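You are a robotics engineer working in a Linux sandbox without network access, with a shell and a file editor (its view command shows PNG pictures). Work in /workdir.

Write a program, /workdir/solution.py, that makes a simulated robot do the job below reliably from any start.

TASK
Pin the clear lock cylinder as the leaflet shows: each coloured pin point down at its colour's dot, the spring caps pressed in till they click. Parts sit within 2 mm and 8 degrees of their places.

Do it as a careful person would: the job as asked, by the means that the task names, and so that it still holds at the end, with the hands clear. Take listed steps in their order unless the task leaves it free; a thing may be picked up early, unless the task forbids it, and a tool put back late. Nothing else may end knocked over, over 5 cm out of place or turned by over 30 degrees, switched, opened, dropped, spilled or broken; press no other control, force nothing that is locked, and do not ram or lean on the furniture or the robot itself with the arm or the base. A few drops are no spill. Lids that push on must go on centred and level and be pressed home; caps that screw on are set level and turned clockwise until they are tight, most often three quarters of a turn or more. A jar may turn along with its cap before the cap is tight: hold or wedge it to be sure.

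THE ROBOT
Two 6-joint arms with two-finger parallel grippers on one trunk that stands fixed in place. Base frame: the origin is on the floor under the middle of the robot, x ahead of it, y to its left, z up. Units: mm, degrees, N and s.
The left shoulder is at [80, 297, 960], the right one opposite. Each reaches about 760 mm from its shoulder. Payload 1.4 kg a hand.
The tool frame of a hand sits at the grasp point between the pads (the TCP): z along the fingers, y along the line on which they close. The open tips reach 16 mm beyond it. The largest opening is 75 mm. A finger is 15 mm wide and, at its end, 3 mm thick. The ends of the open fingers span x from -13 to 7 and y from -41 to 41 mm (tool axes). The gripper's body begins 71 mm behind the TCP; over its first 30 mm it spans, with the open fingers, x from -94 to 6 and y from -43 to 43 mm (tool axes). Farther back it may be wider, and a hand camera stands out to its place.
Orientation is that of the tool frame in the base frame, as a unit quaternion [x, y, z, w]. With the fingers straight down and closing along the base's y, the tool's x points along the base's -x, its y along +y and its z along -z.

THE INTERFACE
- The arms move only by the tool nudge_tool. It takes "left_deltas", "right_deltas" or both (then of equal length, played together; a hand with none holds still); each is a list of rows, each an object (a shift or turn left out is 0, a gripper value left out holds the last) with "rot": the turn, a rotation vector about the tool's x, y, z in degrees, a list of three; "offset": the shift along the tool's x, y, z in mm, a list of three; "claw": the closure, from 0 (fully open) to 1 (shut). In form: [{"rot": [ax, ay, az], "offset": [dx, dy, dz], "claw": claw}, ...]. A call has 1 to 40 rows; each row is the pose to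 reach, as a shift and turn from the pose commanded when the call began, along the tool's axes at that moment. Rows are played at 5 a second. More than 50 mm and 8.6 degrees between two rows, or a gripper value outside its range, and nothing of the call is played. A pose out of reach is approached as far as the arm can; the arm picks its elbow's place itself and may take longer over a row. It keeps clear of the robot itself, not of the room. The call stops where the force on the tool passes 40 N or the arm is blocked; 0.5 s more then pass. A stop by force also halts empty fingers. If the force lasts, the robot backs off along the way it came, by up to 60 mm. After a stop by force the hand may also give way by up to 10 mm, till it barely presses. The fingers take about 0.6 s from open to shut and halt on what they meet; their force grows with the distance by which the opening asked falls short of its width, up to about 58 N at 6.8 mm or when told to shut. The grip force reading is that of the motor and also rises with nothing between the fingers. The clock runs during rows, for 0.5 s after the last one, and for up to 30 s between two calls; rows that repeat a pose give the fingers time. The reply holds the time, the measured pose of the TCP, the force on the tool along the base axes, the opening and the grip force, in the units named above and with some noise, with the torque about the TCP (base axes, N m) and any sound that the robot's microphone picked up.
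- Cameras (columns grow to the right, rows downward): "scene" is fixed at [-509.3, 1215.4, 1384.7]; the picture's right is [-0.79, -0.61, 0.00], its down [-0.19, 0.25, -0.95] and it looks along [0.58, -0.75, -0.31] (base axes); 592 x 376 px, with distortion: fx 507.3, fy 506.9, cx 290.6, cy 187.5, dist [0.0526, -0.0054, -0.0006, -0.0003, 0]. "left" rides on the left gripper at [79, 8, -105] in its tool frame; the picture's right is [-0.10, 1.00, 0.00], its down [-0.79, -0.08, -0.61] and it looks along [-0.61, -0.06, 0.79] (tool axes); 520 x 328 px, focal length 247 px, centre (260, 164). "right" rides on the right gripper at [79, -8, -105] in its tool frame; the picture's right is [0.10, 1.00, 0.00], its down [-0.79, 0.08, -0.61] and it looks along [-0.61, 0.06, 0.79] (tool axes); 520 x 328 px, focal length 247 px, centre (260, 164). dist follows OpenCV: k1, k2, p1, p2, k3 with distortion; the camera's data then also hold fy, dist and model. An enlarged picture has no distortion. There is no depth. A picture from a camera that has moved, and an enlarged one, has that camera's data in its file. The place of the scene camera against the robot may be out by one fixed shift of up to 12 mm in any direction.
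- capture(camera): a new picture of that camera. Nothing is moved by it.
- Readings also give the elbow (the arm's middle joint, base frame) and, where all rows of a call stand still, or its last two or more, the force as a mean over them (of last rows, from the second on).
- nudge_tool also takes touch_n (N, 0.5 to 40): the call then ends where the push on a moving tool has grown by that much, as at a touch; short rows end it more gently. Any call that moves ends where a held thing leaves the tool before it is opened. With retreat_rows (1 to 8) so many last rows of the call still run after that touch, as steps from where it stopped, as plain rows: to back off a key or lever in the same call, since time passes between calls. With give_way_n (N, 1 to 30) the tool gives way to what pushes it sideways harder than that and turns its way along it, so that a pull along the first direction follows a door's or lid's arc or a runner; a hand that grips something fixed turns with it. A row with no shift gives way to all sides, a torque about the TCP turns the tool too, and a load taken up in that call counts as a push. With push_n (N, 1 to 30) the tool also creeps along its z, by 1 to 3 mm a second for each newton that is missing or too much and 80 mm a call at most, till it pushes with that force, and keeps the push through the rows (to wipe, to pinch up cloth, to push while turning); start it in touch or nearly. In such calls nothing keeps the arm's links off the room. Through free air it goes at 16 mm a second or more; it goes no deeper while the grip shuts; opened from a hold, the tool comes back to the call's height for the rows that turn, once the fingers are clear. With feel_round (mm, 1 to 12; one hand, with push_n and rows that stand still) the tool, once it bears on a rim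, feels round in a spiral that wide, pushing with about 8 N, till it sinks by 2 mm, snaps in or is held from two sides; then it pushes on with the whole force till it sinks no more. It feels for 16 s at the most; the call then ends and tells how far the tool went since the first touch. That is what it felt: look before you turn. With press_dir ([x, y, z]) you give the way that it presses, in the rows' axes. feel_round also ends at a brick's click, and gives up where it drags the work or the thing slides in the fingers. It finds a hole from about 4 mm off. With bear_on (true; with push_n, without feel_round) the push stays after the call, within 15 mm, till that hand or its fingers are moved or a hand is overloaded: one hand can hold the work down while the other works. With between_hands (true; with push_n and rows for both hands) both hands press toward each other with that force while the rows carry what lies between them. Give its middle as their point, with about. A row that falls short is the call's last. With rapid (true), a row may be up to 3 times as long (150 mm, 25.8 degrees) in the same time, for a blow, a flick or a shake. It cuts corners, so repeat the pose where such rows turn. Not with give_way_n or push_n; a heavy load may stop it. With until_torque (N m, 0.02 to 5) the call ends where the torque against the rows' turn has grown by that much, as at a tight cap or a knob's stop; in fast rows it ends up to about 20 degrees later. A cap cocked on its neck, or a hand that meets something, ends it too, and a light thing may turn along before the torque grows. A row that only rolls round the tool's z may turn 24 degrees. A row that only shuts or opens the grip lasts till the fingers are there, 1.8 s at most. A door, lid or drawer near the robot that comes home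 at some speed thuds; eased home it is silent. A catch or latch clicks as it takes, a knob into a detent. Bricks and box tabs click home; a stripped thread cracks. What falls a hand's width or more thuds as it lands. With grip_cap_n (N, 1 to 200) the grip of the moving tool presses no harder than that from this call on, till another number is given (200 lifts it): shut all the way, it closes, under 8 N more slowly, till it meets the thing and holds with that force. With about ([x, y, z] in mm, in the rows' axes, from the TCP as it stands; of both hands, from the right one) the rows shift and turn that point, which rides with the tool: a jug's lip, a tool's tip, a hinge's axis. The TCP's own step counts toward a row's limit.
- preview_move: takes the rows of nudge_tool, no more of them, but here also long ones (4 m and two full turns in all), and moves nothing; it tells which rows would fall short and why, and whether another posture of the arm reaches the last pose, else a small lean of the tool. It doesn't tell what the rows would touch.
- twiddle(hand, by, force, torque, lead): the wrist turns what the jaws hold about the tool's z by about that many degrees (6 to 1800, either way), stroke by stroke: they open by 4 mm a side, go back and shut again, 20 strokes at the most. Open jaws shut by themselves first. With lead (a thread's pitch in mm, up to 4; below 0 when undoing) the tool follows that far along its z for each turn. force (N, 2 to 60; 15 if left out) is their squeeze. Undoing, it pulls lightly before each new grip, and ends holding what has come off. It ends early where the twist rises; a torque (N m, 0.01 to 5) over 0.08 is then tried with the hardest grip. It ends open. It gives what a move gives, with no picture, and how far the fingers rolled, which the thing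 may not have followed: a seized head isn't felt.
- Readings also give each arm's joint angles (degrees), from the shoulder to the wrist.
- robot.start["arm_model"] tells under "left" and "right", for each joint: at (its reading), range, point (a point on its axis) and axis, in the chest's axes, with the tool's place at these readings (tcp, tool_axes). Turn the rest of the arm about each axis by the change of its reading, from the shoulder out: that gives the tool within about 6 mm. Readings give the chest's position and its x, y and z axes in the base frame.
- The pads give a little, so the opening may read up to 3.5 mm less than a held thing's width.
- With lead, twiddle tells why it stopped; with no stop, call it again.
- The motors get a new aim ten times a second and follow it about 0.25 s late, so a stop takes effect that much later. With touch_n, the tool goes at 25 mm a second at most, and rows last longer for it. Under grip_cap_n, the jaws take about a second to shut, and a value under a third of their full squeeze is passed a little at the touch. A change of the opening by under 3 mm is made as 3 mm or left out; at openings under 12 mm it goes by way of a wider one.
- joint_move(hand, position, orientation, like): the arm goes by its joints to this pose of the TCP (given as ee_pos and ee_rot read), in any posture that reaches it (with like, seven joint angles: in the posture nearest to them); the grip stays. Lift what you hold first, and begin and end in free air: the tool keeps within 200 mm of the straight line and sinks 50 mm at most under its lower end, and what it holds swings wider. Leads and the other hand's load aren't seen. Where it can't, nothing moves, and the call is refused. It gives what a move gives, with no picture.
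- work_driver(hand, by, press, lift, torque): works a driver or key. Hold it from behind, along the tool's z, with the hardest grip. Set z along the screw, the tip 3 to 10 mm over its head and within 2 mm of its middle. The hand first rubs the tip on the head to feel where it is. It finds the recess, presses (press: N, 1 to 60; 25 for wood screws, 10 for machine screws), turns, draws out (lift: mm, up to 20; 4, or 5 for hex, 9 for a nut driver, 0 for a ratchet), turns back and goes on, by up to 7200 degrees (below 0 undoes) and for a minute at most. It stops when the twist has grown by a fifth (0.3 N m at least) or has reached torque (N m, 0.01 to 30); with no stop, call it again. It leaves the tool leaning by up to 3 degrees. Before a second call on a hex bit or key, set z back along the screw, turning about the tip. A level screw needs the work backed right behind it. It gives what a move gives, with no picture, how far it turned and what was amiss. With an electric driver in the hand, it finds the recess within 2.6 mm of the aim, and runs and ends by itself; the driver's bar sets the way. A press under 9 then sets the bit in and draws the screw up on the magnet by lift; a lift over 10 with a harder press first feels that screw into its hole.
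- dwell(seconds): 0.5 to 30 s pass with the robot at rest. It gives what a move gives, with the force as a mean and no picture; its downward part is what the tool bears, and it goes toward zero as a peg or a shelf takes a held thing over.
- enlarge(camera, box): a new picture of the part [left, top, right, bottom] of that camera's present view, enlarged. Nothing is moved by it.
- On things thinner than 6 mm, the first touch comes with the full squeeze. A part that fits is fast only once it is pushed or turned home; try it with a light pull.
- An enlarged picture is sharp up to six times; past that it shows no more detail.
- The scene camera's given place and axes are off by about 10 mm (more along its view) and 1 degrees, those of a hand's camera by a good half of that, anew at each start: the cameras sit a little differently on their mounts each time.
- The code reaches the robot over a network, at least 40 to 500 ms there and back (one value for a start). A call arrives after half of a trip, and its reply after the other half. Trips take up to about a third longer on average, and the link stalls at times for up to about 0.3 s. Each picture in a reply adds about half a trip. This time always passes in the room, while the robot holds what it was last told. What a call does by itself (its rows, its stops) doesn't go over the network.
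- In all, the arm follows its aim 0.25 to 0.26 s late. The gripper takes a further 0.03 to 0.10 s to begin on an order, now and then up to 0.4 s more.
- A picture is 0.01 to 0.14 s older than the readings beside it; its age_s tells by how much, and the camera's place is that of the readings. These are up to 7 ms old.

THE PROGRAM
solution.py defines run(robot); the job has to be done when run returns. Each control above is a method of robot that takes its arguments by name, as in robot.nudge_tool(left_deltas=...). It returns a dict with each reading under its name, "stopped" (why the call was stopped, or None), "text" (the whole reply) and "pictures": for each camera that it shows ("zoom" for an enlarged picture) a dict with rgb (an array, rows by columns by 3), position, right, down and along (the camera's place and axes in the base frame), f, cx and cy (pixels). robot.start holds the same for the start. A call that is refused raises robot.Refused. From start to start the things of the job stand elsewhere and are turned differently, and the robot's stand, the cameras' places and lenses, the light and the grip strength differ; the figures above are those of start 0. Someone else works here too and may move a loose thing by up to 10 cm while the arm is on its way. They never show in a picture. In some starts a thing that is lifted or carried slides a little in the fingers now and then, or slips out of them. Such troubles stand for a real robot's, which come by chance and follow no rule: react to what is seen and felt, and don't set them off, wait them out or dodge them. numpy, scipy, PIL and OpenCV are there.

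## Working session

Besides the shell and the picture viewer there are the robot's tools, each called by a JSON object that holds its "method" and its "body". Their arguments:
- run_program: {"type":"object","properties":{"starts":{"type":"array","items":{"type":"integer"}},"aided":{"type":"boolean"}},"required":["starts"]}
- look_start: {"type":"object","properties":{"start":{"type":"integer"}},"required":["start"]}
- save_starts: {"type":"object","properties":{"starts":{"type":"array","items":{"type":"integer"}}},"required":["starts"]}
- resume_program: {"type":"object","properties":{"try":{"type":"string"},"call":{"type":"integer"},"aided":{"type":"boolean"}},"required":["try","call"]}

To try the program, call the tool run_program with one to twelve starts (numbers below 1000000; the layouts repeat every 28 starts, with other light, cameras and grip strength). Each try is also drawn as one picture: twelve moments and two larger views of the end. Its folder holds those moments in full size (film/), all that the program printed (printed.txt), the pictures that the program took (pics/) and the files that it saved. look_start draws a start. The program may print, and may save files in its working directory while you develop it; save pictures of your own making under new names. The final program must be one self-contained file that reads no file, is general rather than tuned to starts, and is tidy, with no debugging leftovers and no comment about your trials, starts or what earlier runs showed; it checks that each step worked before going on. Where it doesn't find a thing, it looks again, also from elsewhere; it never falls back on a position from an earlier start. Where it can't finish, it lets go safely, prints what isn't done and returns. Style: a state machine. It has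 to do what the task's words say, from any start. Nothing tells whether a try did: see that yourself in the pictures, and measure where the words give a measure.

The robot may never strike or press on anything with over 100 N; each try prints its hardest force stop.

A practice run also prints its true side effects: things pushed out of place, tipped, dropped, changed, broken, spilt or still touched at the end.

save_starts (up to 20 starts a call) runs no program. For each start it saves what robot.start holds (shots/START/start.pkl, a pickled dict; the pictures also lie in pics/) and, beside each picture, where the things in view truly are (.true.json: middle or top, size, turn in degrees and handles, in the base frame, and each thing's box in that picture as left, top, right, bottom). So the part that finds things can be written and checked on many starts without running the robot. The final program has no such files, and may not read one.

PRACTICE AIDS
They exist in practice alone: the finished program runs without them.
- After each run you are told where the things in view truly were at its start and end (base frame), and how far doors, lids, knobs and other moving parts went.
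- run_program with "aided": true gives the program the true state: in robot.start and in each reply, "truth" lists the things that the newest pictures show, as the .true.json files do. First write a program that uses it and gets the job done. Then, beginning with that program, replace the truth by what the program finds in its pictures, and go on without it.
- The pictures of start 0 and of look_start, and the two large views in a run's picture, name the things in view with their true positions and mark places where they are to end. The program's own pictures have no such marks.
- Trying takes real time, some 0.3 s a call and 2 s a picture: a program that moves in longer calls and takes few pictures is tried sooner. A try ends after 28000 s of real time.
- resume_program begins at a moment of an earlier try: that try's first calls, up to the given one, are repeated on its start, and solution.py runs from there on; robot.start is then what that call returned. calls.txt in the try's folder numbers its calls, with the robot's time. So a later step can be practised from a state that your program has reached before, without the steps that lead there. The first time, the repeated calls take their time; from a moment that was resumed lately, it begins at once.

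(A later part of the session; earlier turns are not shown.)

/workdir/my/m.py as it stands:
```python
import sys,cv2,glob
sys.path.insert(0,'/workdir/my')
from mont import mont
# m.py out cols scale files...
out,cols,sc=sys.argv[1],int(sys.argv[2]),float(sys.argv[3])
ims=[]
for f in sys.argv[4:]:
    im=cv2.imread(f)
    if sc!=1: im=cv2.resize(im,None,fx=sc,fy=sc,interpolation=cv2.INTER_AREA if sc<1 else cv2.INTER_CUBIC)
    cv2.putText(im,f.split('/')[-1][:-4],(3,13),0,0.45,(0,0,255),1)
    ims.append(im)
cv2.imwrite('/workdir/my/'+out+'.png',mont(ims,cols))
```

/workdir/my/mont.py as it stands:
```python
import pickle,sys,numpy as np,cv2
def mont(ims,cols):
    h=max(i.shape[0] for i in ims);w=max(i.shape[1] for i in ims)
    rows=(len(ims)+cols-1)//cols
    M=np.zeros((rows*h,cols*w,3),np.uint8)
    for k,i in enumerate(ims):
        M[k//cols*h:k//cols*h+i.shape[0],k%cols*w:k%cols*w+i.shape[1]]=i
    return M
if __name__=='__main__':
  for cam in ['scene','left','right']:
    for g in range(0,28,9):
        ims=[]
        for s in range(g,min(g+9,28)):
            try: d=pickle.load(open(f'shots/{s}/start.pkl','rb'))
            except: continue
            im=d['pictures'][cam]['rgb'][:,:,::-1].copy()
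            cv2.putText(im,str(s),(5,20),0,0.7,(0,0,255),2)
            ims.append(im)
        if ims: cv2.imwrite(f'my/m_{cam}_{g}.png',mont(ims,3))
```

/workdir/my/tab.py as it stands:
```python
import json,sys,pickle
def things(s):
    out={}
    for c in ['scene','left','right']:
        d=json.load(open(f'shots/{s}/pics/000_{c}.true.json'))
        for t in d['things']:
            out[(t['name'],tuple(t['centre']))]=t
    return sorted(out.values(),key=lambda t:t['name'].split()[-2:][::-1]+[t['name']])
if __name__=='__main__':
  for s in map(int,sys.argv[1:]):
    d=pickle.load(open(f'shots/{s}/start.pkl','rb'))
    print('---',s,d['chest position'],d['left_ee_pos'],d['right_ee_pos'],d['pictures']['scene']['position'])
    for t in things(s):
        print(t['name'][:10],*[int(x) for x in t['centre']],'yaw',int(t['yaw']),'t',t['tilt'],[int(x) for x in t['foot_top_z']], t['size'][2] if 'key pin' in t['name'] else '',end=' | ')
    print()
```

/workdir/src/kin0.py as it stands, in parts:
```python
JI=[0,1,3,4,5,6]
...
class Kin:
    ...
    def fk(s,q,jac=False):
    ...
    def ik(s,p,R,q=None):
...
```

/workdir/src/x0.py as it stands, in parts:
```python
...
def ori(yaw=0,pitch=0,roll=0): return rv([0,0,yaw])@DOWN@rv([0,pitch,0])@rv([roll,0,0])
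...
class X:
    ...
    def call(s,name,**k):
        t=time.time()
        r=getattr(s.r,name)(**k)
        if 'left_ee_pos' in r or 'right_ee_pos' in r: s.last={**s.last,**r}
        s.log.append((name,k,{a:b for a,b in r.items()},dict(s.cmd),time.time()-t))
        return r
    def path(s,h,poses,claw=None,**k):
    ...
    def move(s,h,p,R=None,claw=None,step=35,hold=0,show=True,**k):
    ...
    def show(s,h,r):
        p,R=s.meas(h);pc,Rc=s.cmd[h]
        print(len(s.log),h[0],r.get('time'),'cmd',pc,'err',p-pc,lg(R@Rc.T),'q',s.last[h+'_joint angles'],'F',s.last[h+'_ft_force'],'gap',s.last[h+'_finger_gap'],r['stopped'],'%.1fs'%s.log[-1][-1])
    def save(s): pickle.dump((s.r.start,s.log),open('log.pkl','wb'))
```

```bash
cd /workdir; cat > my/reach2.py <<'E'
exec(open('src/x0.py').read());exec(open('src/kin0.py').read())
import sys;sys.path.insert(0,'my')
from tab import things
for s in range(28):
    T=things(s)
    key=np.array([t for t in T if t['name']=='giant key'][0]['centre'][:2])
    H=key+[-90,220]
    rl=lambda p:int(np.hypot(p[0]-60,p[1]-300)); rr=lambda p:int(np.hypot(p[0]-60,p[1]+300))
    P=sorted([(rl(t['centre']),rr(t['centre']),'H' if t['yaw']==-90 else 'L' if t['tilt']>5 else '') for t in T if 'pin' in t['name']])[::-1]
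    print(s,key,'hous',rl(H),rr(H),'key',rr(key-[0,75]),' '.join('%d/%d%s'%p for p in P[:5]),'min',P[-1][0])
for z in [755,770,870]:
  print(z,[(t,int(20+np.sqrt(514**2-(z+240.3*np.cos(np.radians(t))+44*np.sin(np.radians(t))-960)**2)+240.3*np.sin(np.radians(t))-44*np.cos(np.radians(t)))) for t in range(-30,91,5)])
E
python3 my/reach2.py
cat src/x0.py - > solution.py <<'E'
def run(robot):
    x=X(robot)
    try:
        x.move('left',[450,100,900],ori(),claw=1,hold=3)
        x.call('capture',camera='left')
        x.call('enlarge',camera='left',box=[173,109,347,219])
        for d in [(1,0,0)]*5+[(-1,0,0)]*8+[(0,1,0)]*5+[(0,-1,0)]*6+[(0,0,1)]*8+[(0,0,-1)]*8:
            x.move('left',x.cmd['left'][0]+np.array(d)*2)
        x.show('left',x.call('dwell',seconds=3))
        x.move('left',[550,100,900],ori(0,-20),claw=0.5)
        x.call('capture',camera='left')
        x.move('left',[550,200,860],ori(-40,-0),claw=0.5)
        x.call('capture',camera='left')
        x.call('capture',camera='scene')
        x.move('right',[450,-200,900],ori())
        x.call('capture',camera='right')
        x.move('right',[530,-300,880],ori(90))
        x.call('capture',camera='right')
        x.call('capture',camera='scene')
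    finally: x.save()
E
```

```text
0 [ 582. -181.] hous 504 549 key 523 563/821 542/693 526/751H 493/813 468/712H min 285
1 [ 682. -231.] hous 616 605 key 622 661/748 632/792H 614/861L 596/779 561/822L min 412
2 [ 632. -131.] hous 526 619 key 579 616/839 544/840 538/739 487/794 487/704 min 372
3 [ 632. -331.] hous 633 517 key 581 641/702 617/621 612/761 536/614 532/576 min 381
4 [ 582. -331.] hous 596 471 key 532 622/634 563/768 563/652H 518/677 505/564 min 334
5 [ 582. -181.] hous 504 549 key 523 573/818 535/713H 495/697 488/658 429/699 min 289
6 [ 582. -281.] hous 562 493 key 524 562/621 535/647 508/574 507/704 493/611L min 297
7 [ 582. -331.] hous 596 471 key 532 578/682 560/612 542/763 535/573H 522/598 min 374
8 [ 582. -281.] hous 562 493 key 524 607/693 531/657 525/768 516/588 460/628 min 337
9 [ 582. -181.] hous 504 549 key 523 571/755 526/751H 503/796 475/800 458/664 min 283
10 [ 582. -131.] hous 480 581 key 530 570/917 527/748H 494/769 475/870 440/741 min 295
11 [ 632. -281.] hous 602 538 key 574 645/685 617/832 608/745 558/691 534/640H min 355
12 [ 532. -181.] hous 462 510 key 474 530/723 497/757 486/677H 453/639 450/707 min 268
13 [ 582. -281.] hous 562 493 key 524 583/661 552/768 546/683H 491/640H 480/594 min 333
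14 [ 532. -181.] hous 462 510 key 474 527/715 494/800 476/717H 373/662 371/614 min 287
15 [ 682. -281.] hous 642 583 key 624 680/821 654/696 643/762H 602/653 555/704 min 404
16 [ 582. -231.] hous 532 519 key 522 589/703 584/726 558/825L 518/655 447/659 min 296
17 [ 582. -181.] hous 504 549 key 523 569/776 525/676 503/757 466/813 449/630 min 304
18 [ 532. -281.] hous 525 450 key 475 519/609H 513/704 499/646H 469/521 435/556 min 284
19 [ 682. -281.] hous 642 583 key 624 707/749 680/809 643/762H 608/721 562/622 min 410
20 [ 682. -281.] hous 642 583 key 624 643/762H 641/738 588/734 569/666 556/686L min 417
21 [ 582. -181.] hous 504 549 key 523 570/752 563/780 530/779 494/802 486/640 min 325
22 [ 582. -331.] hous 596 471 key 532 605/652 586/621H 535/573H 516/727 501/563 min 332
23 [ 682. -181.] hous 592 630 key 623 660/924 563/863 529/767 483/722H 476/664 min 381
24 [ 632. -231.] hous 573 562 key 572 611/778 587/840L 574/671 526/710H 521/768 min 378
25 [ 632. -181.] hous 548 589 key 573 621/875 607/766 576/787H 557/750 535/695H min 376
26 [ 632. -331.] hous 633 517 key 581 641/706 631/663H 593/725H 560/725 556/646H min 384
27 [ 682. -231.] hous 616 605 key 622 668/821 634/865 604/756 597/877 560/690 min 389
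755 [(-30, 375), (-25, 392), (-20, 410), (-15, 429), (-10, 448), (-5, 468), (0, 488), (5, 509), (10, 530), (15, 552), (20, 573), (25, 594), (30, 615), (35, 635), (40, 654), (45, 672), (50, 689), (55, 704), (60, 717), (65, 729), (70, 738), (75, 744), (80, 748), (85, 750), (90, 748)]
770 [(-30, 375), (-25, 392), (-20, 410), (-15, 428), (-10, 447), (-5, 467), (0, 487), (5, 508), (10, 529), (15, 550), (20, 572), (25, 593), (30, 614), (35, 634), (40, 654), (45, 672), (50, 689), (55, 705), (60, 719), (65, 730), (70, 740), (75, 747), (80, 752), (85, 754), (90, 753)]
870 [(-30, 366), (-25, 380), (-20, 396), (-15, 412), (-10, 429), (-5, 448), (0, 467), (5, 487), (10, 508), (15, 530), (20, 552), (25, 574), (30, 596), (35, 618), (40, 639), (45, 660), (50, 680), (55, 698), (60, 715), (65, 730), (70, 743), (75, 754), (80, 762), (85, 768), (90, 772)]
```

{"method": "run_program", "body": {"starts": [3]}}

```text
start 3: the program ran to its end; ended at 64 s after 54 calls; force stops 0; side effects: none; picture: runs/006_start3/film.png
truly, at the start (base frame, mm): cylinder core middle [492.0, -418.0, 778.0], turned -159.0 degrees; giant key middle [632.0, -331.0, 780.0], turned -90.0 degrees; green key pin middle [402.0, 41.0, 763.0], turned -79.0 degrees; driver pin middle [526.0, 216.0, 750.0], turned -104.0 degrees; purple key pin middle [490.0, 35.0, 768.0], turned -90.0 degrees; driver pin middle [547.0, 75.0, 761.0], turned -132.0 degrees; orange key pin middle [458.0, 229.0, 754.0], turned -33.0 degrees; driver pin middle [525.0, 41.0, 761.0], turned 82.0 degrees; red key pin middle [429.0, 202.0, 746.0], turned 5.0 degrees; driver pin middle [659.0, 170.0, 761.0], turned 16.0 degrees; yellow key pin middle [417.0, 109.0, 762.0], turned 20.0 degrees; driver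 pin middle [658.0, 68.0, 761.0], turned -44.0 degrees; blue key pin middle [490.0, 90.0, 766.0], turned -90.0 degrees; driver pin middle [602.0, 5.0, 761.0], turned -140.0 degrees; spring cap middle [403.0, -16.0, 758.0], turned -88.0 degrees; spring cap middle [428.0, -74.0, 771.0], turned -90.0 degrees
truly, at the end (base frame, mm): cylinder core middle [492.0, -418.0, 778.0], turned -159.0 degrees; giant key middle [632.0, -331.0, 780.0], turned -90.0 degrees; green key pin middle [402.0, 41.0, 763.0], turned -79.0 degrees; driver pin middle [526.0, 216.0, 750.0], turned -104.0 degrees; purple key pin middle [490.0, 35.0, 768.0], turned -90.0 degrees; driver pin middle [547.0, 75.0, 761.0], turned -132.0 degrees; orange key pin middle [458.0, 229.0, 754.0], turned -33.0 degrees; driver pin middle [525.0, 41.0, 761.0], turned 82.0 degrees; red key pin middle [429.0, 202.0, 746.0], turned 5.0 degrees; driver pin middle [659.0, 170.0, 761.0], turned 16.0 degrees; yellow key pin middle [417.0, 109.0, 762.0], turned 20.0 degrees; driver pin middle [658.0, 68.0, 761.0], turned -44.0 degrees; blue key pin middle [490.0, 90.0, 766.0], turned -90.0 degrees; driver pin middle [602.0, 5.0, 761.0], turned -140.0 degrees; spring cap middle [403.0, -16.0, 758.0], turned -88.0 degrees; spring cap middle [428.0, -74.0, 771.0], turned -90.0 degrees
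 50.3, 80.0, 90.5, 24.9] F [-0.2, 1.2, -1.4] gap 0.0 None 0.4s
33 l 36.6 cmd [444.  98. 912.] err [ 1.8  2.5 -1. ] [ 0.34 -0.46 -0.23] q [25.1, 49.7, 0.0, 49.3, 80.7, 90.5, 24.9] F [-0.7, 1.0, -0.7] gap 0.0 None 0.5s
34 l 37.7 cmd [444.  98. 914.] err [ 1.3  2.7 -2.2] [ 0.34 -0.34 -0.23] q [25.1, 49.7, 0.0, 49.1, 81.1, 90.5, 24.9] F [-2.4, 1.3, -0.9] gap 0.0 None 0.4s
35 l 38.8 cmd [444.  98. 916.] err [ 1.5  2.2 -1. ] [ 0.34 -0.46 -0.23] q [25.1, 49.8, 0.0, 48.2, 81.7, 90.5, 24.9] F [-1.7, 0.2, -0.9] gap 0.0 None 0.5s
36 l 39.9 cmd [444.  98. 914.] err [1.7 2.2 0.8] [ 0.34 -0.46 -0.23] q [25.1, 49.7, 0.0, 48.4, 81.5, 90.5, 24.9] F [0.8, 0.5, 0.2] gap 0.0 None 0.6s
37 l 41.2 cmd [444.  98. 912.] err [1.6 2.2 2.7] [ 0.34 -0.46 -0.23] q [25.1, 49.7, 0.0, 48.4, 81.5, 90.5, 24.9] F [0.4, -0.6, 0.3] gap 0.0 None 0.5s
38 l 42.3 cmd [444.  98. 910.] err [1.3 2.3 3.8] [ 0.34 -0.46 -0.23] q [25.1, 49.6, 0.0, 48.8, 81.3, 90.5, 24.9] F [3.8, -0.6, 1.9] gap 0.0 None 0.4s
39 l 43.4 cmd [444.  98. 908.] err [1.2 2.1 4.4] [ 0.34 -0.46 -0.23] q [25.1, 49.6, 0.0, 49.1, 81.0, 90.5, 24.9] F [0.9, 0.7, 0.4] gap 0.0 None 0.4s
40 l 44.5 cmd [444.  98. 906.] err [0.5 2.4 2.7] [ 0.34 -0.23 -0.23] q [25.1, 49.5, 0.0, 50.2, 80.2, 90.5, 24.9] F [1.9, -1.0, 1.0] gap 0.0 None 0.4s
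41 l 45.6 cmd [444.  98. 904.] err [0.2 2.5 2.7] [ 0.34 -0.23 -0.23] q [25.1, 49.5, 0.0, 50.7, 79.8, 90.5, 25.0] F [1.2, -0.7, 1.3] gap 0.0 None 0.6s
42 l 46.7 cmd [444.  98. 902.] err [0.2 2.6 2.9] [ 0.34 -0.11 -0.23] q [25.1, 49.5, 0.0, 51.2, 79.4, 90.5, 24.9] F [-0.3, -0.5, 0.2] gap 0.0 None 0.4s
43 l 47.8 cmd [444.  98. 900.] err [1.6 2.  4.3] [ 0.34 -0.57 -0.23] q [25.2, 49.5, 0.0, 51.3, 78.9, 90.4, 25.0] F [0.8, -0.3, 1.1] gap 0.0 None 0.4s
44 l 51.7 cmd [444.  98. 900.] err [0.9 2.2 3.3] [ 0.23 -0.34 -0.23] q [25.2, 49.4, 0.0, 51.5, 78.9, 90.4, 25.0] F [0.4, -0.6, 0.3] gap 0.0 None 1.3s
45 l 53.4 cmd [550. 100. 900.] err [-5.4 -3.7  6.4] [-0.45  0.42 -0.08] q [23.3, 56.5, 0.0, 37.6, 67.6, 97.2, 22.2] F [-3.4, 1.7, -0.4] gap 38.0 None 0.9s
47 l 55.4 cmd [550. 200. 860.] err [ -5.3 -57.9  21.2] [ -3.21 -10.51  22.6 ] q [18.8, 69.9, 0.0, 16.6, 82.9, 92.6, 1.2] F [0.7, -0.4, 0.2] gap 38.0 None 0.7s
50 r 58.7 cmd [ 450. -200.  900.] err [-5.   2.1  4. ] [-0.11  0.46 -0.34] q [13.3, 40.4, 0.0, 67.2, 72.8, 90.0, 13.7] F [-5.8, -0.5, -1.0] gap 75.1 None 0.9s
52 r 62.7 cmd [ 530. -300.  880.] err [0.2 2.4 6.5] [-0.16 -0.81 -0.16] q [5.7, 48.4, 0.0, 57.3, 73.5, 90.2, -84.2] F [3.0, 1.4, 1.4] gap 75.1 None 1.4s
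```

```bash
cd /workdir; head -31 runs/006_start3/printed.txt | cut -d' ' -f1,4- | sed 's/ F .*//'; python3 my/m.py a 3 1 runs/006_start3/pics/0{0[1-9],[1-9]?}_*.png 2>/dev/null || ls runs/006_start3/pics
```

```text
1 cmd [450. 100. 900.] err [-1.8 -0.4  4.6] [ 0.34 -0.34  0.23] q [25.0, 50.7, 0.0, 49.1, 80.1, 90.5, 25.3]
4 cmd [452. 100. 900.] err [-0.9 -1.5  3.6] [ 0.34 -0.46  0.23] q [25.0, 51.4, 0.0, 47.9, 80.3, 90.5, 25.2]
5 cmd [454. 100. 900.] err [ 0.  -1.7  3.5] [ 0.23 -0.8   0.23] q [24.9, 52.1, 0.0, 46.5, 80.7, 90.5, 25.1]
6 cmd [456. 100. 900.] err [-0.1 -1.7  2.7] [ 0.23 -0.8   0.23] q [24.8, 52.8, 0.0, 45.5, 81.1, 90.5, 25.0]
7 cmd [458. 100. 900.] err [ 0.4 -2.2  3.2] [ 0.23 -0.8   0.11] q [24.7, 53.7, 0.0, 43.8, 81.8, 90.5, 24.9]
8 cmd [460. 100. 900.] err [ 0.2 -2.2  3.7] [ 0.23 -0.92  0.11] q [24.6, 54.4, 0.0, 42.3, 82.6, 90.5, 24.8]
9 cmd [458. 100. 900.] err [ 1.5 -1.8  3.2] [ 0.23 -0.92  0.11] q [24.6, 54.1, 0.0, 43.0, 82.2, 90.5, 24.8]
10 cmd [456. 100. 900.] err [ 0.  -0.3 -0.8] [0.57 0.   0.11] q [24.6, 53.9, 0.0, 44.4, 82.0, 90.5, 24.8]
11 cmd [454. 100. 900.] err [-1.1  1.  -5. ] [0.92 0.57 0.11] q [24.7, 53.6, 0.0, 46.0, 81.3, 90.5, 24.8]
12 cmd [452. 100. 900.] err [-1.   1.2 -6.4] [1.03 0.92 0.11] q [24.7, 53.2, 0.0, 47.2, 80.8, 90.5, 24.8]
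13 cmd [450. 100. 900.] err [ 0.   2.3 -5.5] [0.92 0.8  0.11] q [24.7, 52.6, 0.0, 48.1, 80.5, 90.5, 24.8]
14 cmd [448. 100. 900.] err [-1.   1.7 -6.1] [ 1.03  0.92 -0.11] q [24.9, 51.9, 0.0, 49.6, 79.8, 90.5, 24.8]
15 cmd [446. 100. 900.] err [-0.5  2.4 -5.6] [ 1.03  0.92 -0.11] q [24.9, 51.2, 0.0, 50.5, 79.4, 90.5, 24.8]
16 cmd [444. 100. 900.] err [-0.1  3.  -6.1] [ 1.03  0.92 -0.11] q [24.9, 50.7, 0.0, 51.7, 78.9, 90.5, 24.8]
17 cmd [444. 102. 900.] err [-0.5  1.8 -5.9] [0.92 0.92 0.  ] q [24.8, 50.3, 0.0, 52.3, 78.6, 90.5, 24.8]
18 cmd [444. 104. 900.] err [-0.5  1.  -5.7] [0.92 0.92 0.11] q [24.7, 50.0, 0.0, 52.8, 78.4, 90.5, 24.8]
19 cmd [444. 106. 900.] err [-1.8  0.1 -6.1] [1.03 1.03 0.11] q [24.6, 49.7, 0.0, 53.4, 78.1, 90.5, 24.7]
20 cmd [444. 108. 900.] err [-1.9 -1.1 -5.9] [0.92 0.92 0.11] q [24.5, 49.5, 0.0, 53.8, 77.9, 90.5, 24.6]
21 cmd [444. 110. 900.] err [-1.7 -0.9 -5.9] [0.92 0.92 0.11] q [24.3, 49.2, 0.0, 54.3, 77.7, 90.5, 24.4]
22 cmd [444. 108. 900.] err [-1.8  0.7 -5.7] [0.92 0.92 0.11] q [24.3, 49.2, 0.0, 54.2, 77.8, 90.5, 24.4]
23 cmd [444. 106. 900.] err [-2.1  1.8 -5.3] [0.92 0.92 0.  ] q [24.5, 49.3, 0.0, 54.1, 77.8, 90.5, 24.4]
24 cmd [444. 104. 900.] err [-1.7  2.9 -5.1] [ 0.92  0.8  -0.11] q [24.5, 49.3, 0.0, 53.8, 77.9, 90.5, 24.5]
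25 cmd [444. 102. 900.] err [-0.6  3.8 -3.7] [ 0.8   0.46 -0.11] q [24.6, 49.3, 0.0, 53.6, 77.9, 90.6, 24.5]
26 cmd [444. 100. 900.] err [ 1.2  3.4 -1.4] [ 0.46 -0.11 -0.23] q [24.8, 49.4, 0.0, 52.7, 78.0, 90.5, 24.6]
27 cmd [444.  98. 900.] err [2.2 3.  0.9] [ 0.23 -0.46 -0.23] q [25.0, 49.4, 0.0, 52.2, 78.1, 90.5, 24.8]
28 cmd [444.  98. 902.] err [ 1.8  3.3 -0.7] [ 0.34 -0.34 -0.23] q [25.0, 49.5, 0.0, 52.0, 78.4, 90.5, 24.8]
29 cmd [444.  98. 904.] err [ 1.8  3.1 -1.4] [ 0.34 -0.34 -0.23] q [25.0, 49.5, 0.0, 51.6, 78.7, 90.5, 24.8]
30 cmd [444.  98. 906.] err [ 2.1  2.7 -1.2] [ 0.34 -0.46 -0.23] q [25.0, 49.6, 0.0, 51.0, 79.1, 90.5, 24.8]
31 cmd [444.  98. 908.] err [ 1.4  3.2 -2.5] [ 0.46 -0.34 -0.23] q [25.0, 49.6, 0.0, 50.8, 79.6, 90.5, 24.8]
32 cmd [444.  98. 910.] err [ 1.1  2.9 -2.5] [ 0.46 -0.34 -0.23] q [25.1, 49.6, 0.0, 50.3, 80.0, 90.5, 24.9]
33 cmd [444.  98. 912.] err [ 1.8  2.5 -1. ] [ 0.34 -0.46 -0.23] q [25.1, 49.7, 0.0, 49.3, 80.7, 90.5, 24.9]
```

View /workdir/my/a.png

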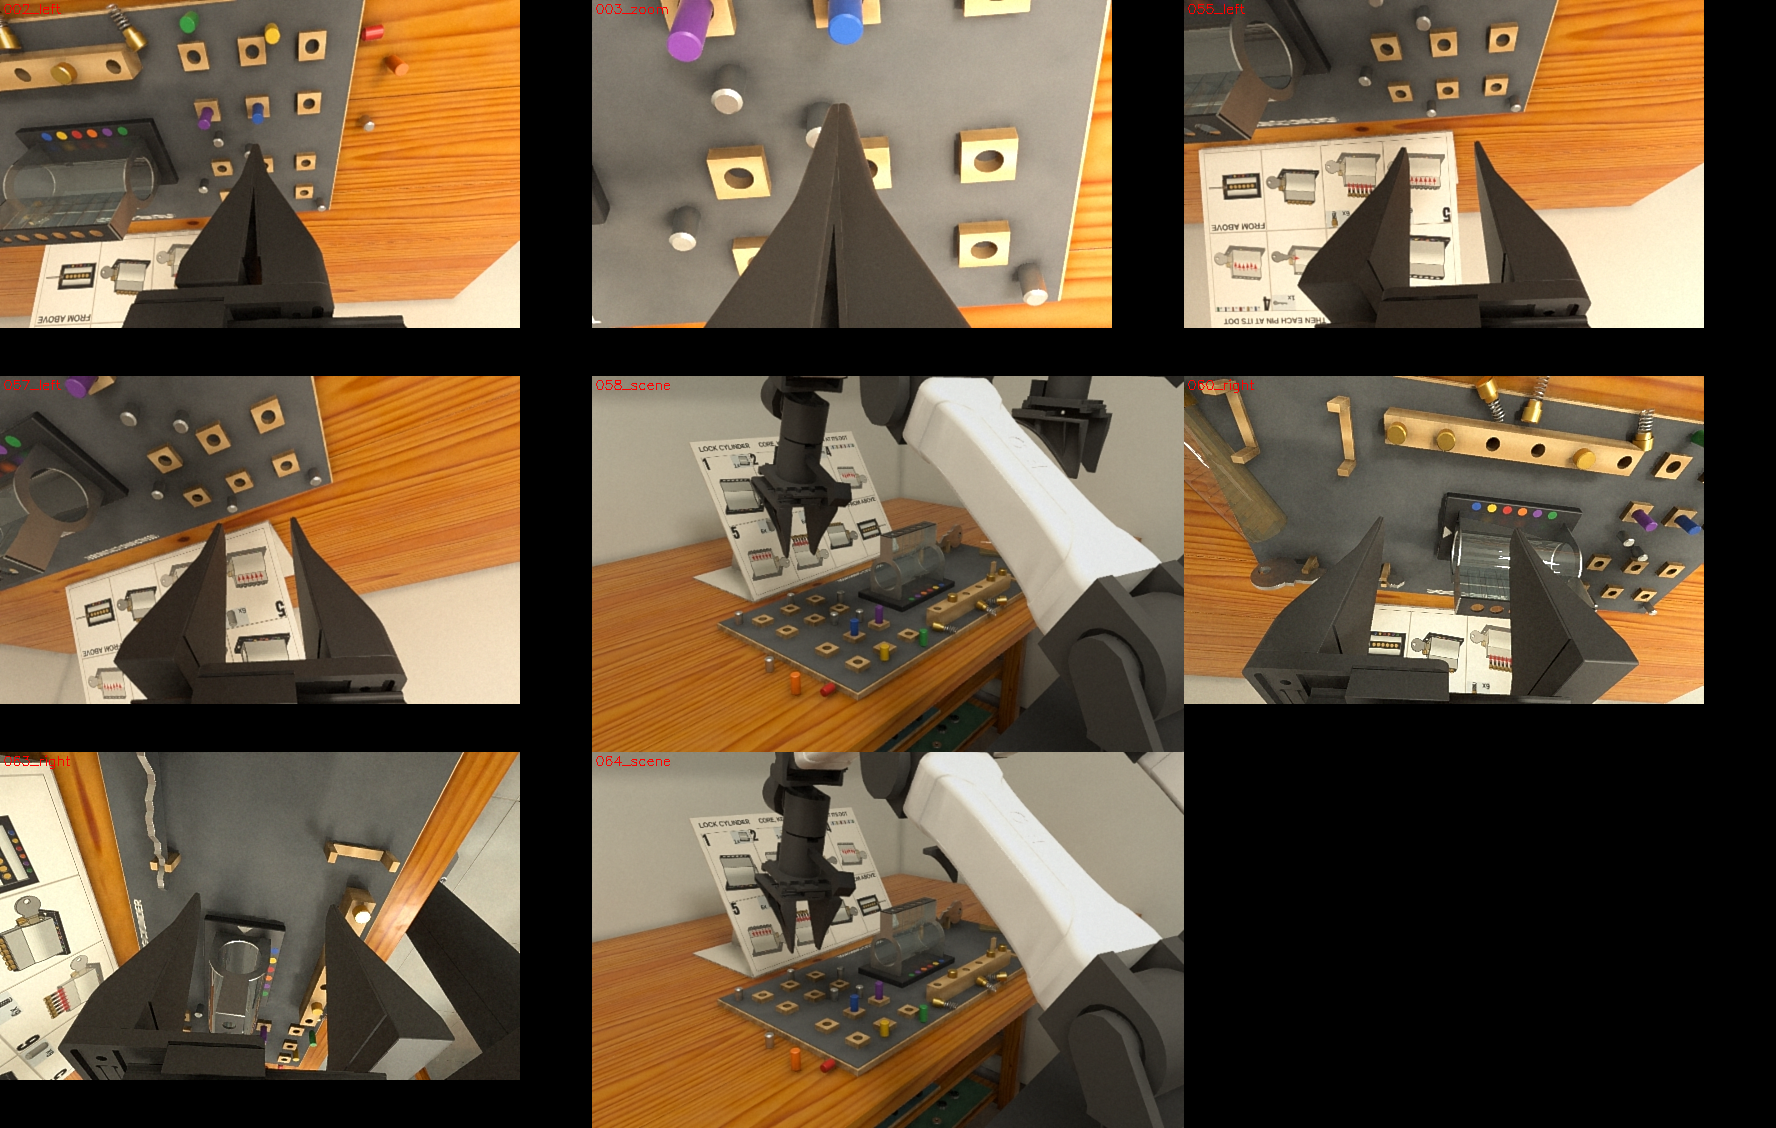

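```bash
cd /workdir; cat > my/jf.py <<'E'
exec(open('src/x0.py').read());exec(open('src/kin0.py').read())
st,log=pickle.load(open('runs/006_start3/log.pkl','rb'))
k=Kin(st,'left')
qp=None
for name,a,r,cmd,dt in log[:45]:
    if 'left_ee_pos' not in r: print(name,dt);continue
    q=np.array(r['left_joint angles'])[JI]
    qm,_=k.ik(np.array(r['left_ee_pos']),Rot.from_quat(r['left_ee_rot']).as_matrix(),q)
    qc,_=k.ik(*cmd['left'],q)
    print('dcmd',qc-qp if qp is not None else '', 'err',qm-qc,'fkerr',k.fk(q)[0]-r['left_ee_pos']);qp=qc
print(log[46][2]['text'][:100],log[46][2]['text'][-500:])
E
python3 my/jf.py
```

```text
dcmd  err [ 0.28 -0.72  0.19  0.36  0.46  0.5 ] fkerr [ 0.36  0.28 -0.78]
capture 0.521852970123291
enlarge 0.5187861919403076
dcmd [-0.1   0.69 -1.26  0.57 -0.   -0.1 ] err [ 0.36 -0.42 -0.12  0.28  0.51  0.59] fkerr [ 0.3   0.13 -0.29]
dcmd [-0.1   0.72 -1.31  0.6  -0.   -0.1 ] err [ 0.35 -0.66  0.28 -0.24  0.55  0.58] fkerr [ 0.47 -0.17  0.15]
dcmd [-0.1   0.74 -1.37  0.62 -0.   -0.1 ] err [ 0.36 -0.74  0.61 -0.5   0.55  0.58] fkerr [ 0.21  0.   -0.23]
dcmd [-0.1   0.77 -1.43  0.66 -0.   -0.1 ] err [ 0.39 -0.45 -0.04 -0.15  0.54  0.51] fkerr [ 0.37  0.21 -0.61]
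dcmd [-0.1   0.81 -1.5   0.69 -0.   -0.1 ] err [ 0.42 -0.68  0.27 -0.32  0.59  0.53] fkerr [ 0.27  0.36 -0.22]
dcmd [ 0.1  -0.81  1.5  -0.69  0.    0.1 ] err [ 0.31 -0.26 -0.41 -0.07  0.59  0.42] fkerr [ 0.43  0.21 -0.35]
dcmd [ 0.1  -0.77  1.43 -0.66  0.    0.1 ] err [ 0.2   0.43 -0.6   0.42  0.52  0.32] fkerr [ 0.13  0.45 -0.18]
dcmd [ 0.1  -0.74  1.37 -0.63  0.    0.1 ] err [ 0.14  0.77 -0.18  0.31  0.59  0.26] fkerr [ 0.29 -0.35 -0.12]
dcmd [ 0.1  -0.72  1.31 -0.6  -0.    0.1 ] err [ 0.1   1.31 -0.77  0.72  0.55  0.22] fkerr [ 0.26  0.34 -0.52]
dcmd [ 0.1  -0.69  1.26 -0.57  0.    0.1 ] err [-0.09  1.25 -0.89  0.74  0.5   0.03] fkerr [-0.19 -0.1  -0.54]
dcmd [ 0.1  -0.67  1.22 -0.55 -0.    0.1 ] err [ 0.07  1.24 -0.7   0.72  0.55 -0.04] fkerr [ 0.09  0.08 -0.83]
dcmd [ 0.1  -0.65  1.18 -0.53  0.    0.1 ] err [-0.04  1.3  -0.9   0.87  0.55 -0.14] fkerr [ 0.56 -0.14  0.16]
dcmd [ 0.1  -0.64  1.14 -0.51 -0.    0.1 ] err [-0.12  1.32 -0.82  0.76  0.55 -0.23] fkerr [ 0.17  0.18 -0.47]
dcmd [-0.22 -0.29  0.52 -0.23  0.   -0.22] err [-0.02  1.28 -0.79  0.73  0.45 -0.01] fkerr [ 0.25  0.36 -0.21]
dcmd [-0.22 -0.29  0.51 -0.22  0.   -0.22] err [ 0.06  1.38 -1.01  0.84  0.45  0.18] fkerr [-0.2   0.2  -0.23]
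dcmd [-0.22 -0.28  0.5  -0.22 -0.   -0.22] err [ 0.25  1.31 -0.77  0.82  0.51  0.37] fkerr [ 0.64  0.2  -0.09]
dcmd [-0.22 -0.27  0.49 -0.21 -0.   -0.22] err [ 0.37  1.23 -0.69  0.67  0.45  0.49] fkerr [ 0.55  0.39 -0.47]
dcmd [-0.22 -0.27  0.48 -0.21 -0.   -0.22] err [ 0.34  1.26 -0.73  0.68  0.46  0.46] fkerr [ 0.2   0.05 -0.3 ]
dcmd [ 0.22  0.27 -0.48  0.21 -0.    0.22] err [ 0.16  1.01 -0.34  0.54  0.46  0.28] fkerr [ 0.3   0.45 -0.06]
dcmd [ 0.22  0.27 -0.49  0.21 -0.    0.22] err [ 0.07  0.78 -0.02  0.45  0.46  0.07] fkerr [ 0.2  -0.11 -0.81]
dcmd [ 0.22  0.28 -0.5   0.22  0.    0.22] err [-0.05  0.62  0.21  0.29  0.5  -0.16] fkerr [0.55 0.38 0.16]
dcmd [ 0.22  0.28 -0.51  0.22  0.    0.22] err [-0.19  0.32  0.35  0.08  0.54 -0.3 ] fkerr [-0.01  0.73 -0.54]
dcmd [ 0.22  0.29 -0.52  0.23  0.    0.22] err [-0.25  0.02  0.26 -0.19  0.46 -0.48] fkerr [ 0.25  0.13 -0.16]
dcmd [ 0.22  0.3  -0.53  0.24  0.    0.22] err [-0.28 -0.18  0.04 -0.18  0.4  -0.51] fkerr [ 0.02  0.35 -0.53]
dcmd [-0.    0.03 -0.51  0.48 -0.    0.  ] err [-0.27 -0.15  0.37 -0.39  0.46 -0.5 ] fkerr [-0.09  0.29 -0.71]
dcmd [-0.    0.04 -0.52  0.48 -0.    0.  ] err [-0.25 -0.14  0.5  -0.54  0.46 -0.48] fkerr [ 0.23  0.34 -0.32]
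dcmd [ 0.    0.04 -0.53  0.49  0.    0.  ] err [-0.21 -0.13  0.43 -0.57  0.5  -0.44] fkerr [ 0.48  0.49 -0.74]
dcmd [-0.    0.05 -0.54  0.49 -0.    0.  ] err [-0.21 -0.24  0.94 -0.82  0.56 -0.44] fkerr [-0.01  0.54 -0.35]
dcmd [-0.    0.06 -0.56  0.5   0.    0.  ] err [-0.16 -0.3   1.05 -0.87  0.56 -0.39] fkerr [ 0.2  -0.03 -0.22]
dcmd [ 0.    0.06 -0.57  0.51  0.   -0.  ] err [-0.17 -0.21  0.52 -0.59  0.51 -0.4 ] fkerr [ 0.26  0.01 -0.26]
dcmd [-0.    0.07 -0.58  0.51 -0.    0.  ] err [-0.18 -0.29  0.97 -0.84  0.46 -0.41] fkerr [-0.07  0.2  -0.05]
dcmd [ 0.    0.08 -0.6   0.52  0.   -0.  ] err [-0.12 -0.27  0.64 -0.64  0.51 -0.35] fkerr [ 0.46  0.36 -0.23]
dcmd [ 0.   -0.08  0.6  -0.52  0.   -0.  ] err [-0.13 -0.14 -0.01 -0.12  0.51 -0.36] fkerr [ 0.41  0.29 -0.18]
dcmd [ 0.   -0.07  0.58 -0.51  0.   -0.  ] err [-0.13 -0.1  -0.51  0.34  0.51 -0.36] fkerr [ 0.51  0.29 -0.08]
dcmd [-0.   -0.06  0.57 -0.51 -0.   -0.  ] err [-0.12 -0.19 -0.6   0.52  0.51 -0.35] fkerr [ 0.28  0.44 -0.08]
dcmd [ 0.   -0.06  0.56 -0.5   0.   -0.  ] err [-0.09 -0.18 -0.76  0.67  0.51 -0.33] fkerr [0.49 0.59 0.01]
dcmd [-0.   -0.05  0.54 -0.5  -0.    0.  ] err [-0.13 -0.21 -0.28  0.43  0.41 -0.36] fkerr [ 0.47  0.62 -0.19]
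dcmd [-0.   -0.04  0.53 -0.49 -0.   -0.  ] err [-0.12 -0.32 -0.08  0.34  0.41 -0.35] fkerr [ 0.52  0.56 -0.32]
dcmd [-0.   -0.04  0.52 -0.48 -0.   -0.  ] err [-0.15 -0.19 -0.34  0.57  0.36 -0.38] fkerr [ 0.26  0.66 -0.65]
dcmd [ 0.   -0.03  0.51 -0.48  0.    0.  ] err [-0.09 -0.24 -0.64  0.51  0.55 -0.32] fkerr [-0.07 -0.47 -0.73]
dcmd [-0. -0.  0. -0. -0.  0.] err [-0.14 -0.28 -0.31  0.38  0.35 -0.37] fkerr [-0.   -0.37  0.24]
dcmd [ -2.41   7.63 -14.34 -11.83   7.63  -3.66] err [ 0.42 -0.79 -0.03  1.09 -0.44  0.51] fkerr [ 0.29 -0.14 -0.28]
time: 55.4
left_ee_pos: [544.7, 142.1, 881.2]
left_ee_rot: [0.15, 0.984, 0.005, 0.095]
left_ft_force m this posture; short by 7.0 mm and 3.0 degrees)
right_ee_pos: [285.3, -173.4, 999.2]
right_ee_rot: [0.0, 1.0, 0.005, 0.0]
right_ft_force: [0.0, 0.2, -0.1]
right_ft_torque: [-0.01, -0.02, 0.02]
right_finger_gap: 75.1
right_grasp_force: 0.0
right_joint angles: [24.9, 5.4, 0.0, 94.6, 79.8, 89.5, 24.9]
right_elbow: [101.0, -281.0, 1222.8]
left joints allow a turn about the tool's z of: [120.0, -120.0]
chest position: [0.2, -0.0, 959.7]
chest axes: [[1.0, 0.0, 0.0], [0.0, 1.0, 0.0], [0.0, 0.0, 1.0]]
```

```bash
cd /workdir; python3 -c "
import cv2,scipy,numpy;print(cv2.__version__,scipy.__version__,numpy.__version__)"; pip list 2>/dev/null | head -30; which gcc g++; cat > my/links.py <<'E'
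exec(open('src/x0.py').read());exec(open('src/kin0.py').read())
np.set_printoptions(precision=3)
for h in ['left','right']:
    L=[]
    for s in range(28):
        st=pickle.load(open(f'shots/{s}/start.pkl','rb'));st['chest position']=[0,0,960];st['chest axes']=np.eye(3)
        k=Kin(st,h)
        p,R,J,P=k.fk(np.array([0,0,90,0,90,0.]),True)
        L.append(np.r_[P.ravel(),p,R.ravel(),J[3:].T.ravel(),k.p0-st[h+'_ee_pos']])
    print(np.mean(L,0).reshape(-1,3).T,np.std(L,0)[[18,19,20,-3,-2,-1]])
E
python3 my/links.py
```

```text
4.12.0 1.16.1 2.3.5
[[  60.      80.007   79.996  325.     398.987  434.298  565.302    0.      -0.      -1.       0.       0.       0.       0.      -0.      -1.       0.046]
 [ 300.     299.973  299.971  299.969  299.995  299.997  299.972    0.       1.      -0.       0.       1.       1.       1.      -0.       0.      -0.093]
 [ 919.1    960.    1224.    1283.997 1323.495 1283.995 1240.006    1.      -0.       0.      -1.       0.      -0.      -0.       1.      -0.       0.054]] [0.057 0.043 0.056 0.105 0.107 0.091]
[[  60.      80.003   80.002  325.005  398.994  434.303  565.3     -0.       0.      -1.       0.       0.       0.       0.      -0.       1.      -0.043]
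 [-300.    -299.974 -299.969 -299.978 -300.013 -300.009 -300.016    0.       1.       0.       0.       1.       1.       1.      -0.      -0.      -0.075]
 [ 919.1    960.    1224.    1283.987 1323.49  1283.99  1239.987    1.      -0.      -0.       1.       0.      -0.      -0.      -1.      -0.      -0.018]] [0.048 0.04  0.068 0.115 0.106 0.093]which: no gcc in (/usr/local/sbin:/usr/local/bin:/usr/sbin:/usr/bin:/sbin:/bin)
which: no g++ in (/usr/local/sbin:/usr/local/bin:/usr/sbin:/usr/bin:/sbin:/bin)
```

```bash
cd /workdir; cat > src/x1.py <<'E'
import numpy as np, time, pickle, os, cv2
from scipy.spatial.transform import Rotation as Rot
np.set_printoptions(precision=2,suppress=True,linewidth=200)
DOWN=np.array([[-1.,0,0],[0,1,0],[0,0,-1]])
def rv(v): return Rot.from_rotvec(np.radians(v)).as_matrix()
def lg(R): return np.degrees(Rot.from_matrix(R).as_rotvec())
def pose(R=np.eye(3),p=(0,0,0)):
    T=np.eye(4);T[:3,:3]=R;T[:3,3]=p;return T
def tool(p,az=0,tilt=0,roll=0): return pose(rv([0,0,az])@DOWN@rv([0,-tilt,0])@rv([0,0,roll]),p)
inv=np.linalg.inv
SIDE={'left':1,'right':-1}
LO=np.array([-140,-88,20,-86,-86,-116.]);HI=np.array([140,116,172,86,86,116.])
R6=np.array([[0,0,1.],[0,1,0],[-1,0,0]])
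def fk(h,q):
    T=pose(rv([0,0,q[0]]),[60,300*SIDE[h],960])@pose(rv([0,q[1],0]),[20,0,0])@pose(rv([0,q[2]-90,0]),[0,0,264])
    T=T@pose(rv([0,q[3],0]),[245,0,60])@pose(rv([0,0,q[4]]),[74,0,0])@pose(rv([q[5],0,0]))@pose(R6,[166.3,0,-44])
    return T
def ik(h,T):
    x,z=T[:3,0],T[:3,2]
    W=T[:3,3]-166.3*z-44*x-[60,300*SIDE[h],960]
    az=np.degrees(np.arctan2(W[1],W[0]))
    M=rv([0,0,-az])@T[:3,:3]@R6.T
    a,b,c=Rot.from_matrix(M).as_euler('YZX',degrees=True)
    r=np.hypot(W[0],W[1])-20-74*np.cos(np.radians(a));hh=W[2]+74*np.sin(np.radians(a))
    l1,l2=264,np.hypot(245,60)
    ce=(r*r+hh*hh-l1*l1-l2*l2)/(2*l1*l2)
    if abs(ce)>1: return None
    e=np.arccos(ce)
    q2=np.degrees(np.arctan2(r,hh)-np.arctan2(l2*np.sin(e),l1+l2*np.cos(e)));q3=np.degrees(e+np.arctan2(60,245))
    return np.array([az,q2,q3,a-q2-q3+90,b,c])
def ok(q): return q is not None and (q>LO).all() and (q<HI).all()
def joints(h,r):
    j=r[h+'_joint angles'];s=-SIDE[h]
    return np.array([s*j[0],j[1],j[3],j[4],j[5]-90,s*j[6]])
def tcp(h,r): return pose(Rot.from_quat(r[h+'_ee_rot']).as_matrix(),r[h+'_ee_pos'])
class X:
    def __init__(s,robot):
        s.r=robot; s.last=robot.start; s.log=[]
        s.cmd={h:tcp(h,s.last) for h in SIDE}
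    def call(s,name,**k):
        t=time.time()
        r=getattr(s.r,name)(**k)
        if 'left_ee_pos' in r or 'right_ee_pos' in r: s.last={**s.last,**r}
        s.log.append((name,k,{a:b for a,b in r.items()},dict(s.cmd),time.time()-t))
        return r
    def path(s,h,poses,claw=None,**k):
        rows=[]
        for T in poses:
            D=inv(s.cmd[h])@T
            row={'rot':lg(D[:3,:3]).tolist(),'offset':D[:3,3].tolist()}
            if claw is not None: row['claw']=claw
            rows.append(row)
        s.cmd[h]=poses[-1]
        return s.call('nudge_tool',**{h+'_deltas':rows},**k)
    def moveq(s,h,q,claw=None,hold=2,show=True,**k):
        q0=ik(h,s.cmd[h]);q=np.array(q,float)
        for n in range(1,200):
            P=[fk(h,q0+(q-q0)*i/n) for i in range(n+1)]
            if all(np.linalg.norm(a[:3,3]-b[:3,3])<40 and np.linalg.norm(lg(a[:3,:3].T@b[:3,:3]))<8 for a,b in zip(P,P[1:])): break
        P=P[1:]+[P[-1]]*hold
        for i in range(0,len(P),40): r=s.path(h,P[i:i+40],claw,**k)
        if show: s.show(h,r)
        return r
    def move(s,h,T,**k):
        q=ik(h,T); assert ok(q),q
        return s.moveq(h,q,**k)
    def show(s,h,r):
        T=tcp(h,s.last);C=s.cmd[h]
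        print(len(s.log),h[0],r.get('time'),'at',T[:3,3],'err',T[:3,3]-C[:3,3],'dq',joints(h,s.last)-ik(h,C),'F',s.last[h+'_ft_force'],'gap',s.last[h+'_finger_gap'],r['stopped'],'SHORT' if 'short' in r['text'] else '')
    def save(s): pickle.dump((s.r.start,s.log),open('log.pkl','wb'))
    def zoomat(s,cam,P,z):
        c=s.call('capture',camera=cam)['pictures'][cam];d=np.array(P)-c['position']
        u=c['cx']+c['f']*(d@c['right'])/(d@c['along']);v=c['cy']+c['f']*(d@c['down'])/(d@c['along'])
        H,W=c['rgb'].shape[:2];w,hh=W/z/2,H/z/2
        u=np.clip(u,w,W-w);v=np.clip(v,hh,H-hh)
        return s.call('enlarge',camera=cam,box=[int(u-w),int(v-hh),int(u+w),int(v+hh)])
PARK={'left':[45,0,100,70,0,0],'right':[-45,0,100,70,0,0]}
E
cat src/x1.py - > solution.py <<'E'
def run(robot):
    x=X(robot)
    try:
        key=np.array([t for t in robot.start['truth'] if t['name']=='giant key'][0]['centre'])*[1,1,0]
        for h in SIDE: x.moveq(h,PARK[h],claw=1)
        r=x.call('capture',camera='scene'); print(r.keys())
        rng=np.random.default_rng(1)
        for h in SIDE:
            x.moveq(h,[0,10,100,60,0,0])
            Q=[]
            while len(Q)<36:
                aim=key+[rng.uniform(-210,0),rng.uniform(200,480) if h=='left' else rng.uniform(-50,300),751]
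                T=tool([0,0,0],rng.uniform(-140,140),rng.uniform(-30,25))@pose(rv([rng.normal()*8,0,0]))
                d=T[:3,:3]@[-0.45,0,0.89];z=rng.uniform(905,960)
                c=T[:3,:3]@[79,0,-105]
                T[:3,3]=aim+d*(z+c[2]-751)/d[2]-c
                q=ik(h,T)
                if ok(q) and 280<T[0,3]<key[0]-30 and abs(q[4])<45 and q[2]<140: Q.append(q)
            q=np.array([0,10,100,60,0,0])
            while Q:
                q=Q.pop(int(np.argmin([np.abs(a-q).max() for a in Q])))
                x.moveq(h,q,hold=4)
                x.call('capture',camera=h)
                x.call('enlarge',camera=h,box=[150,20,370,160])
                x.call('dwell',seconds=0.5)
            x.moveq(h,[0,10,100,60,0,0])
            x.moveq(h,PARK[h])
    finally: x.save()
E
```

```text
(no output)
```

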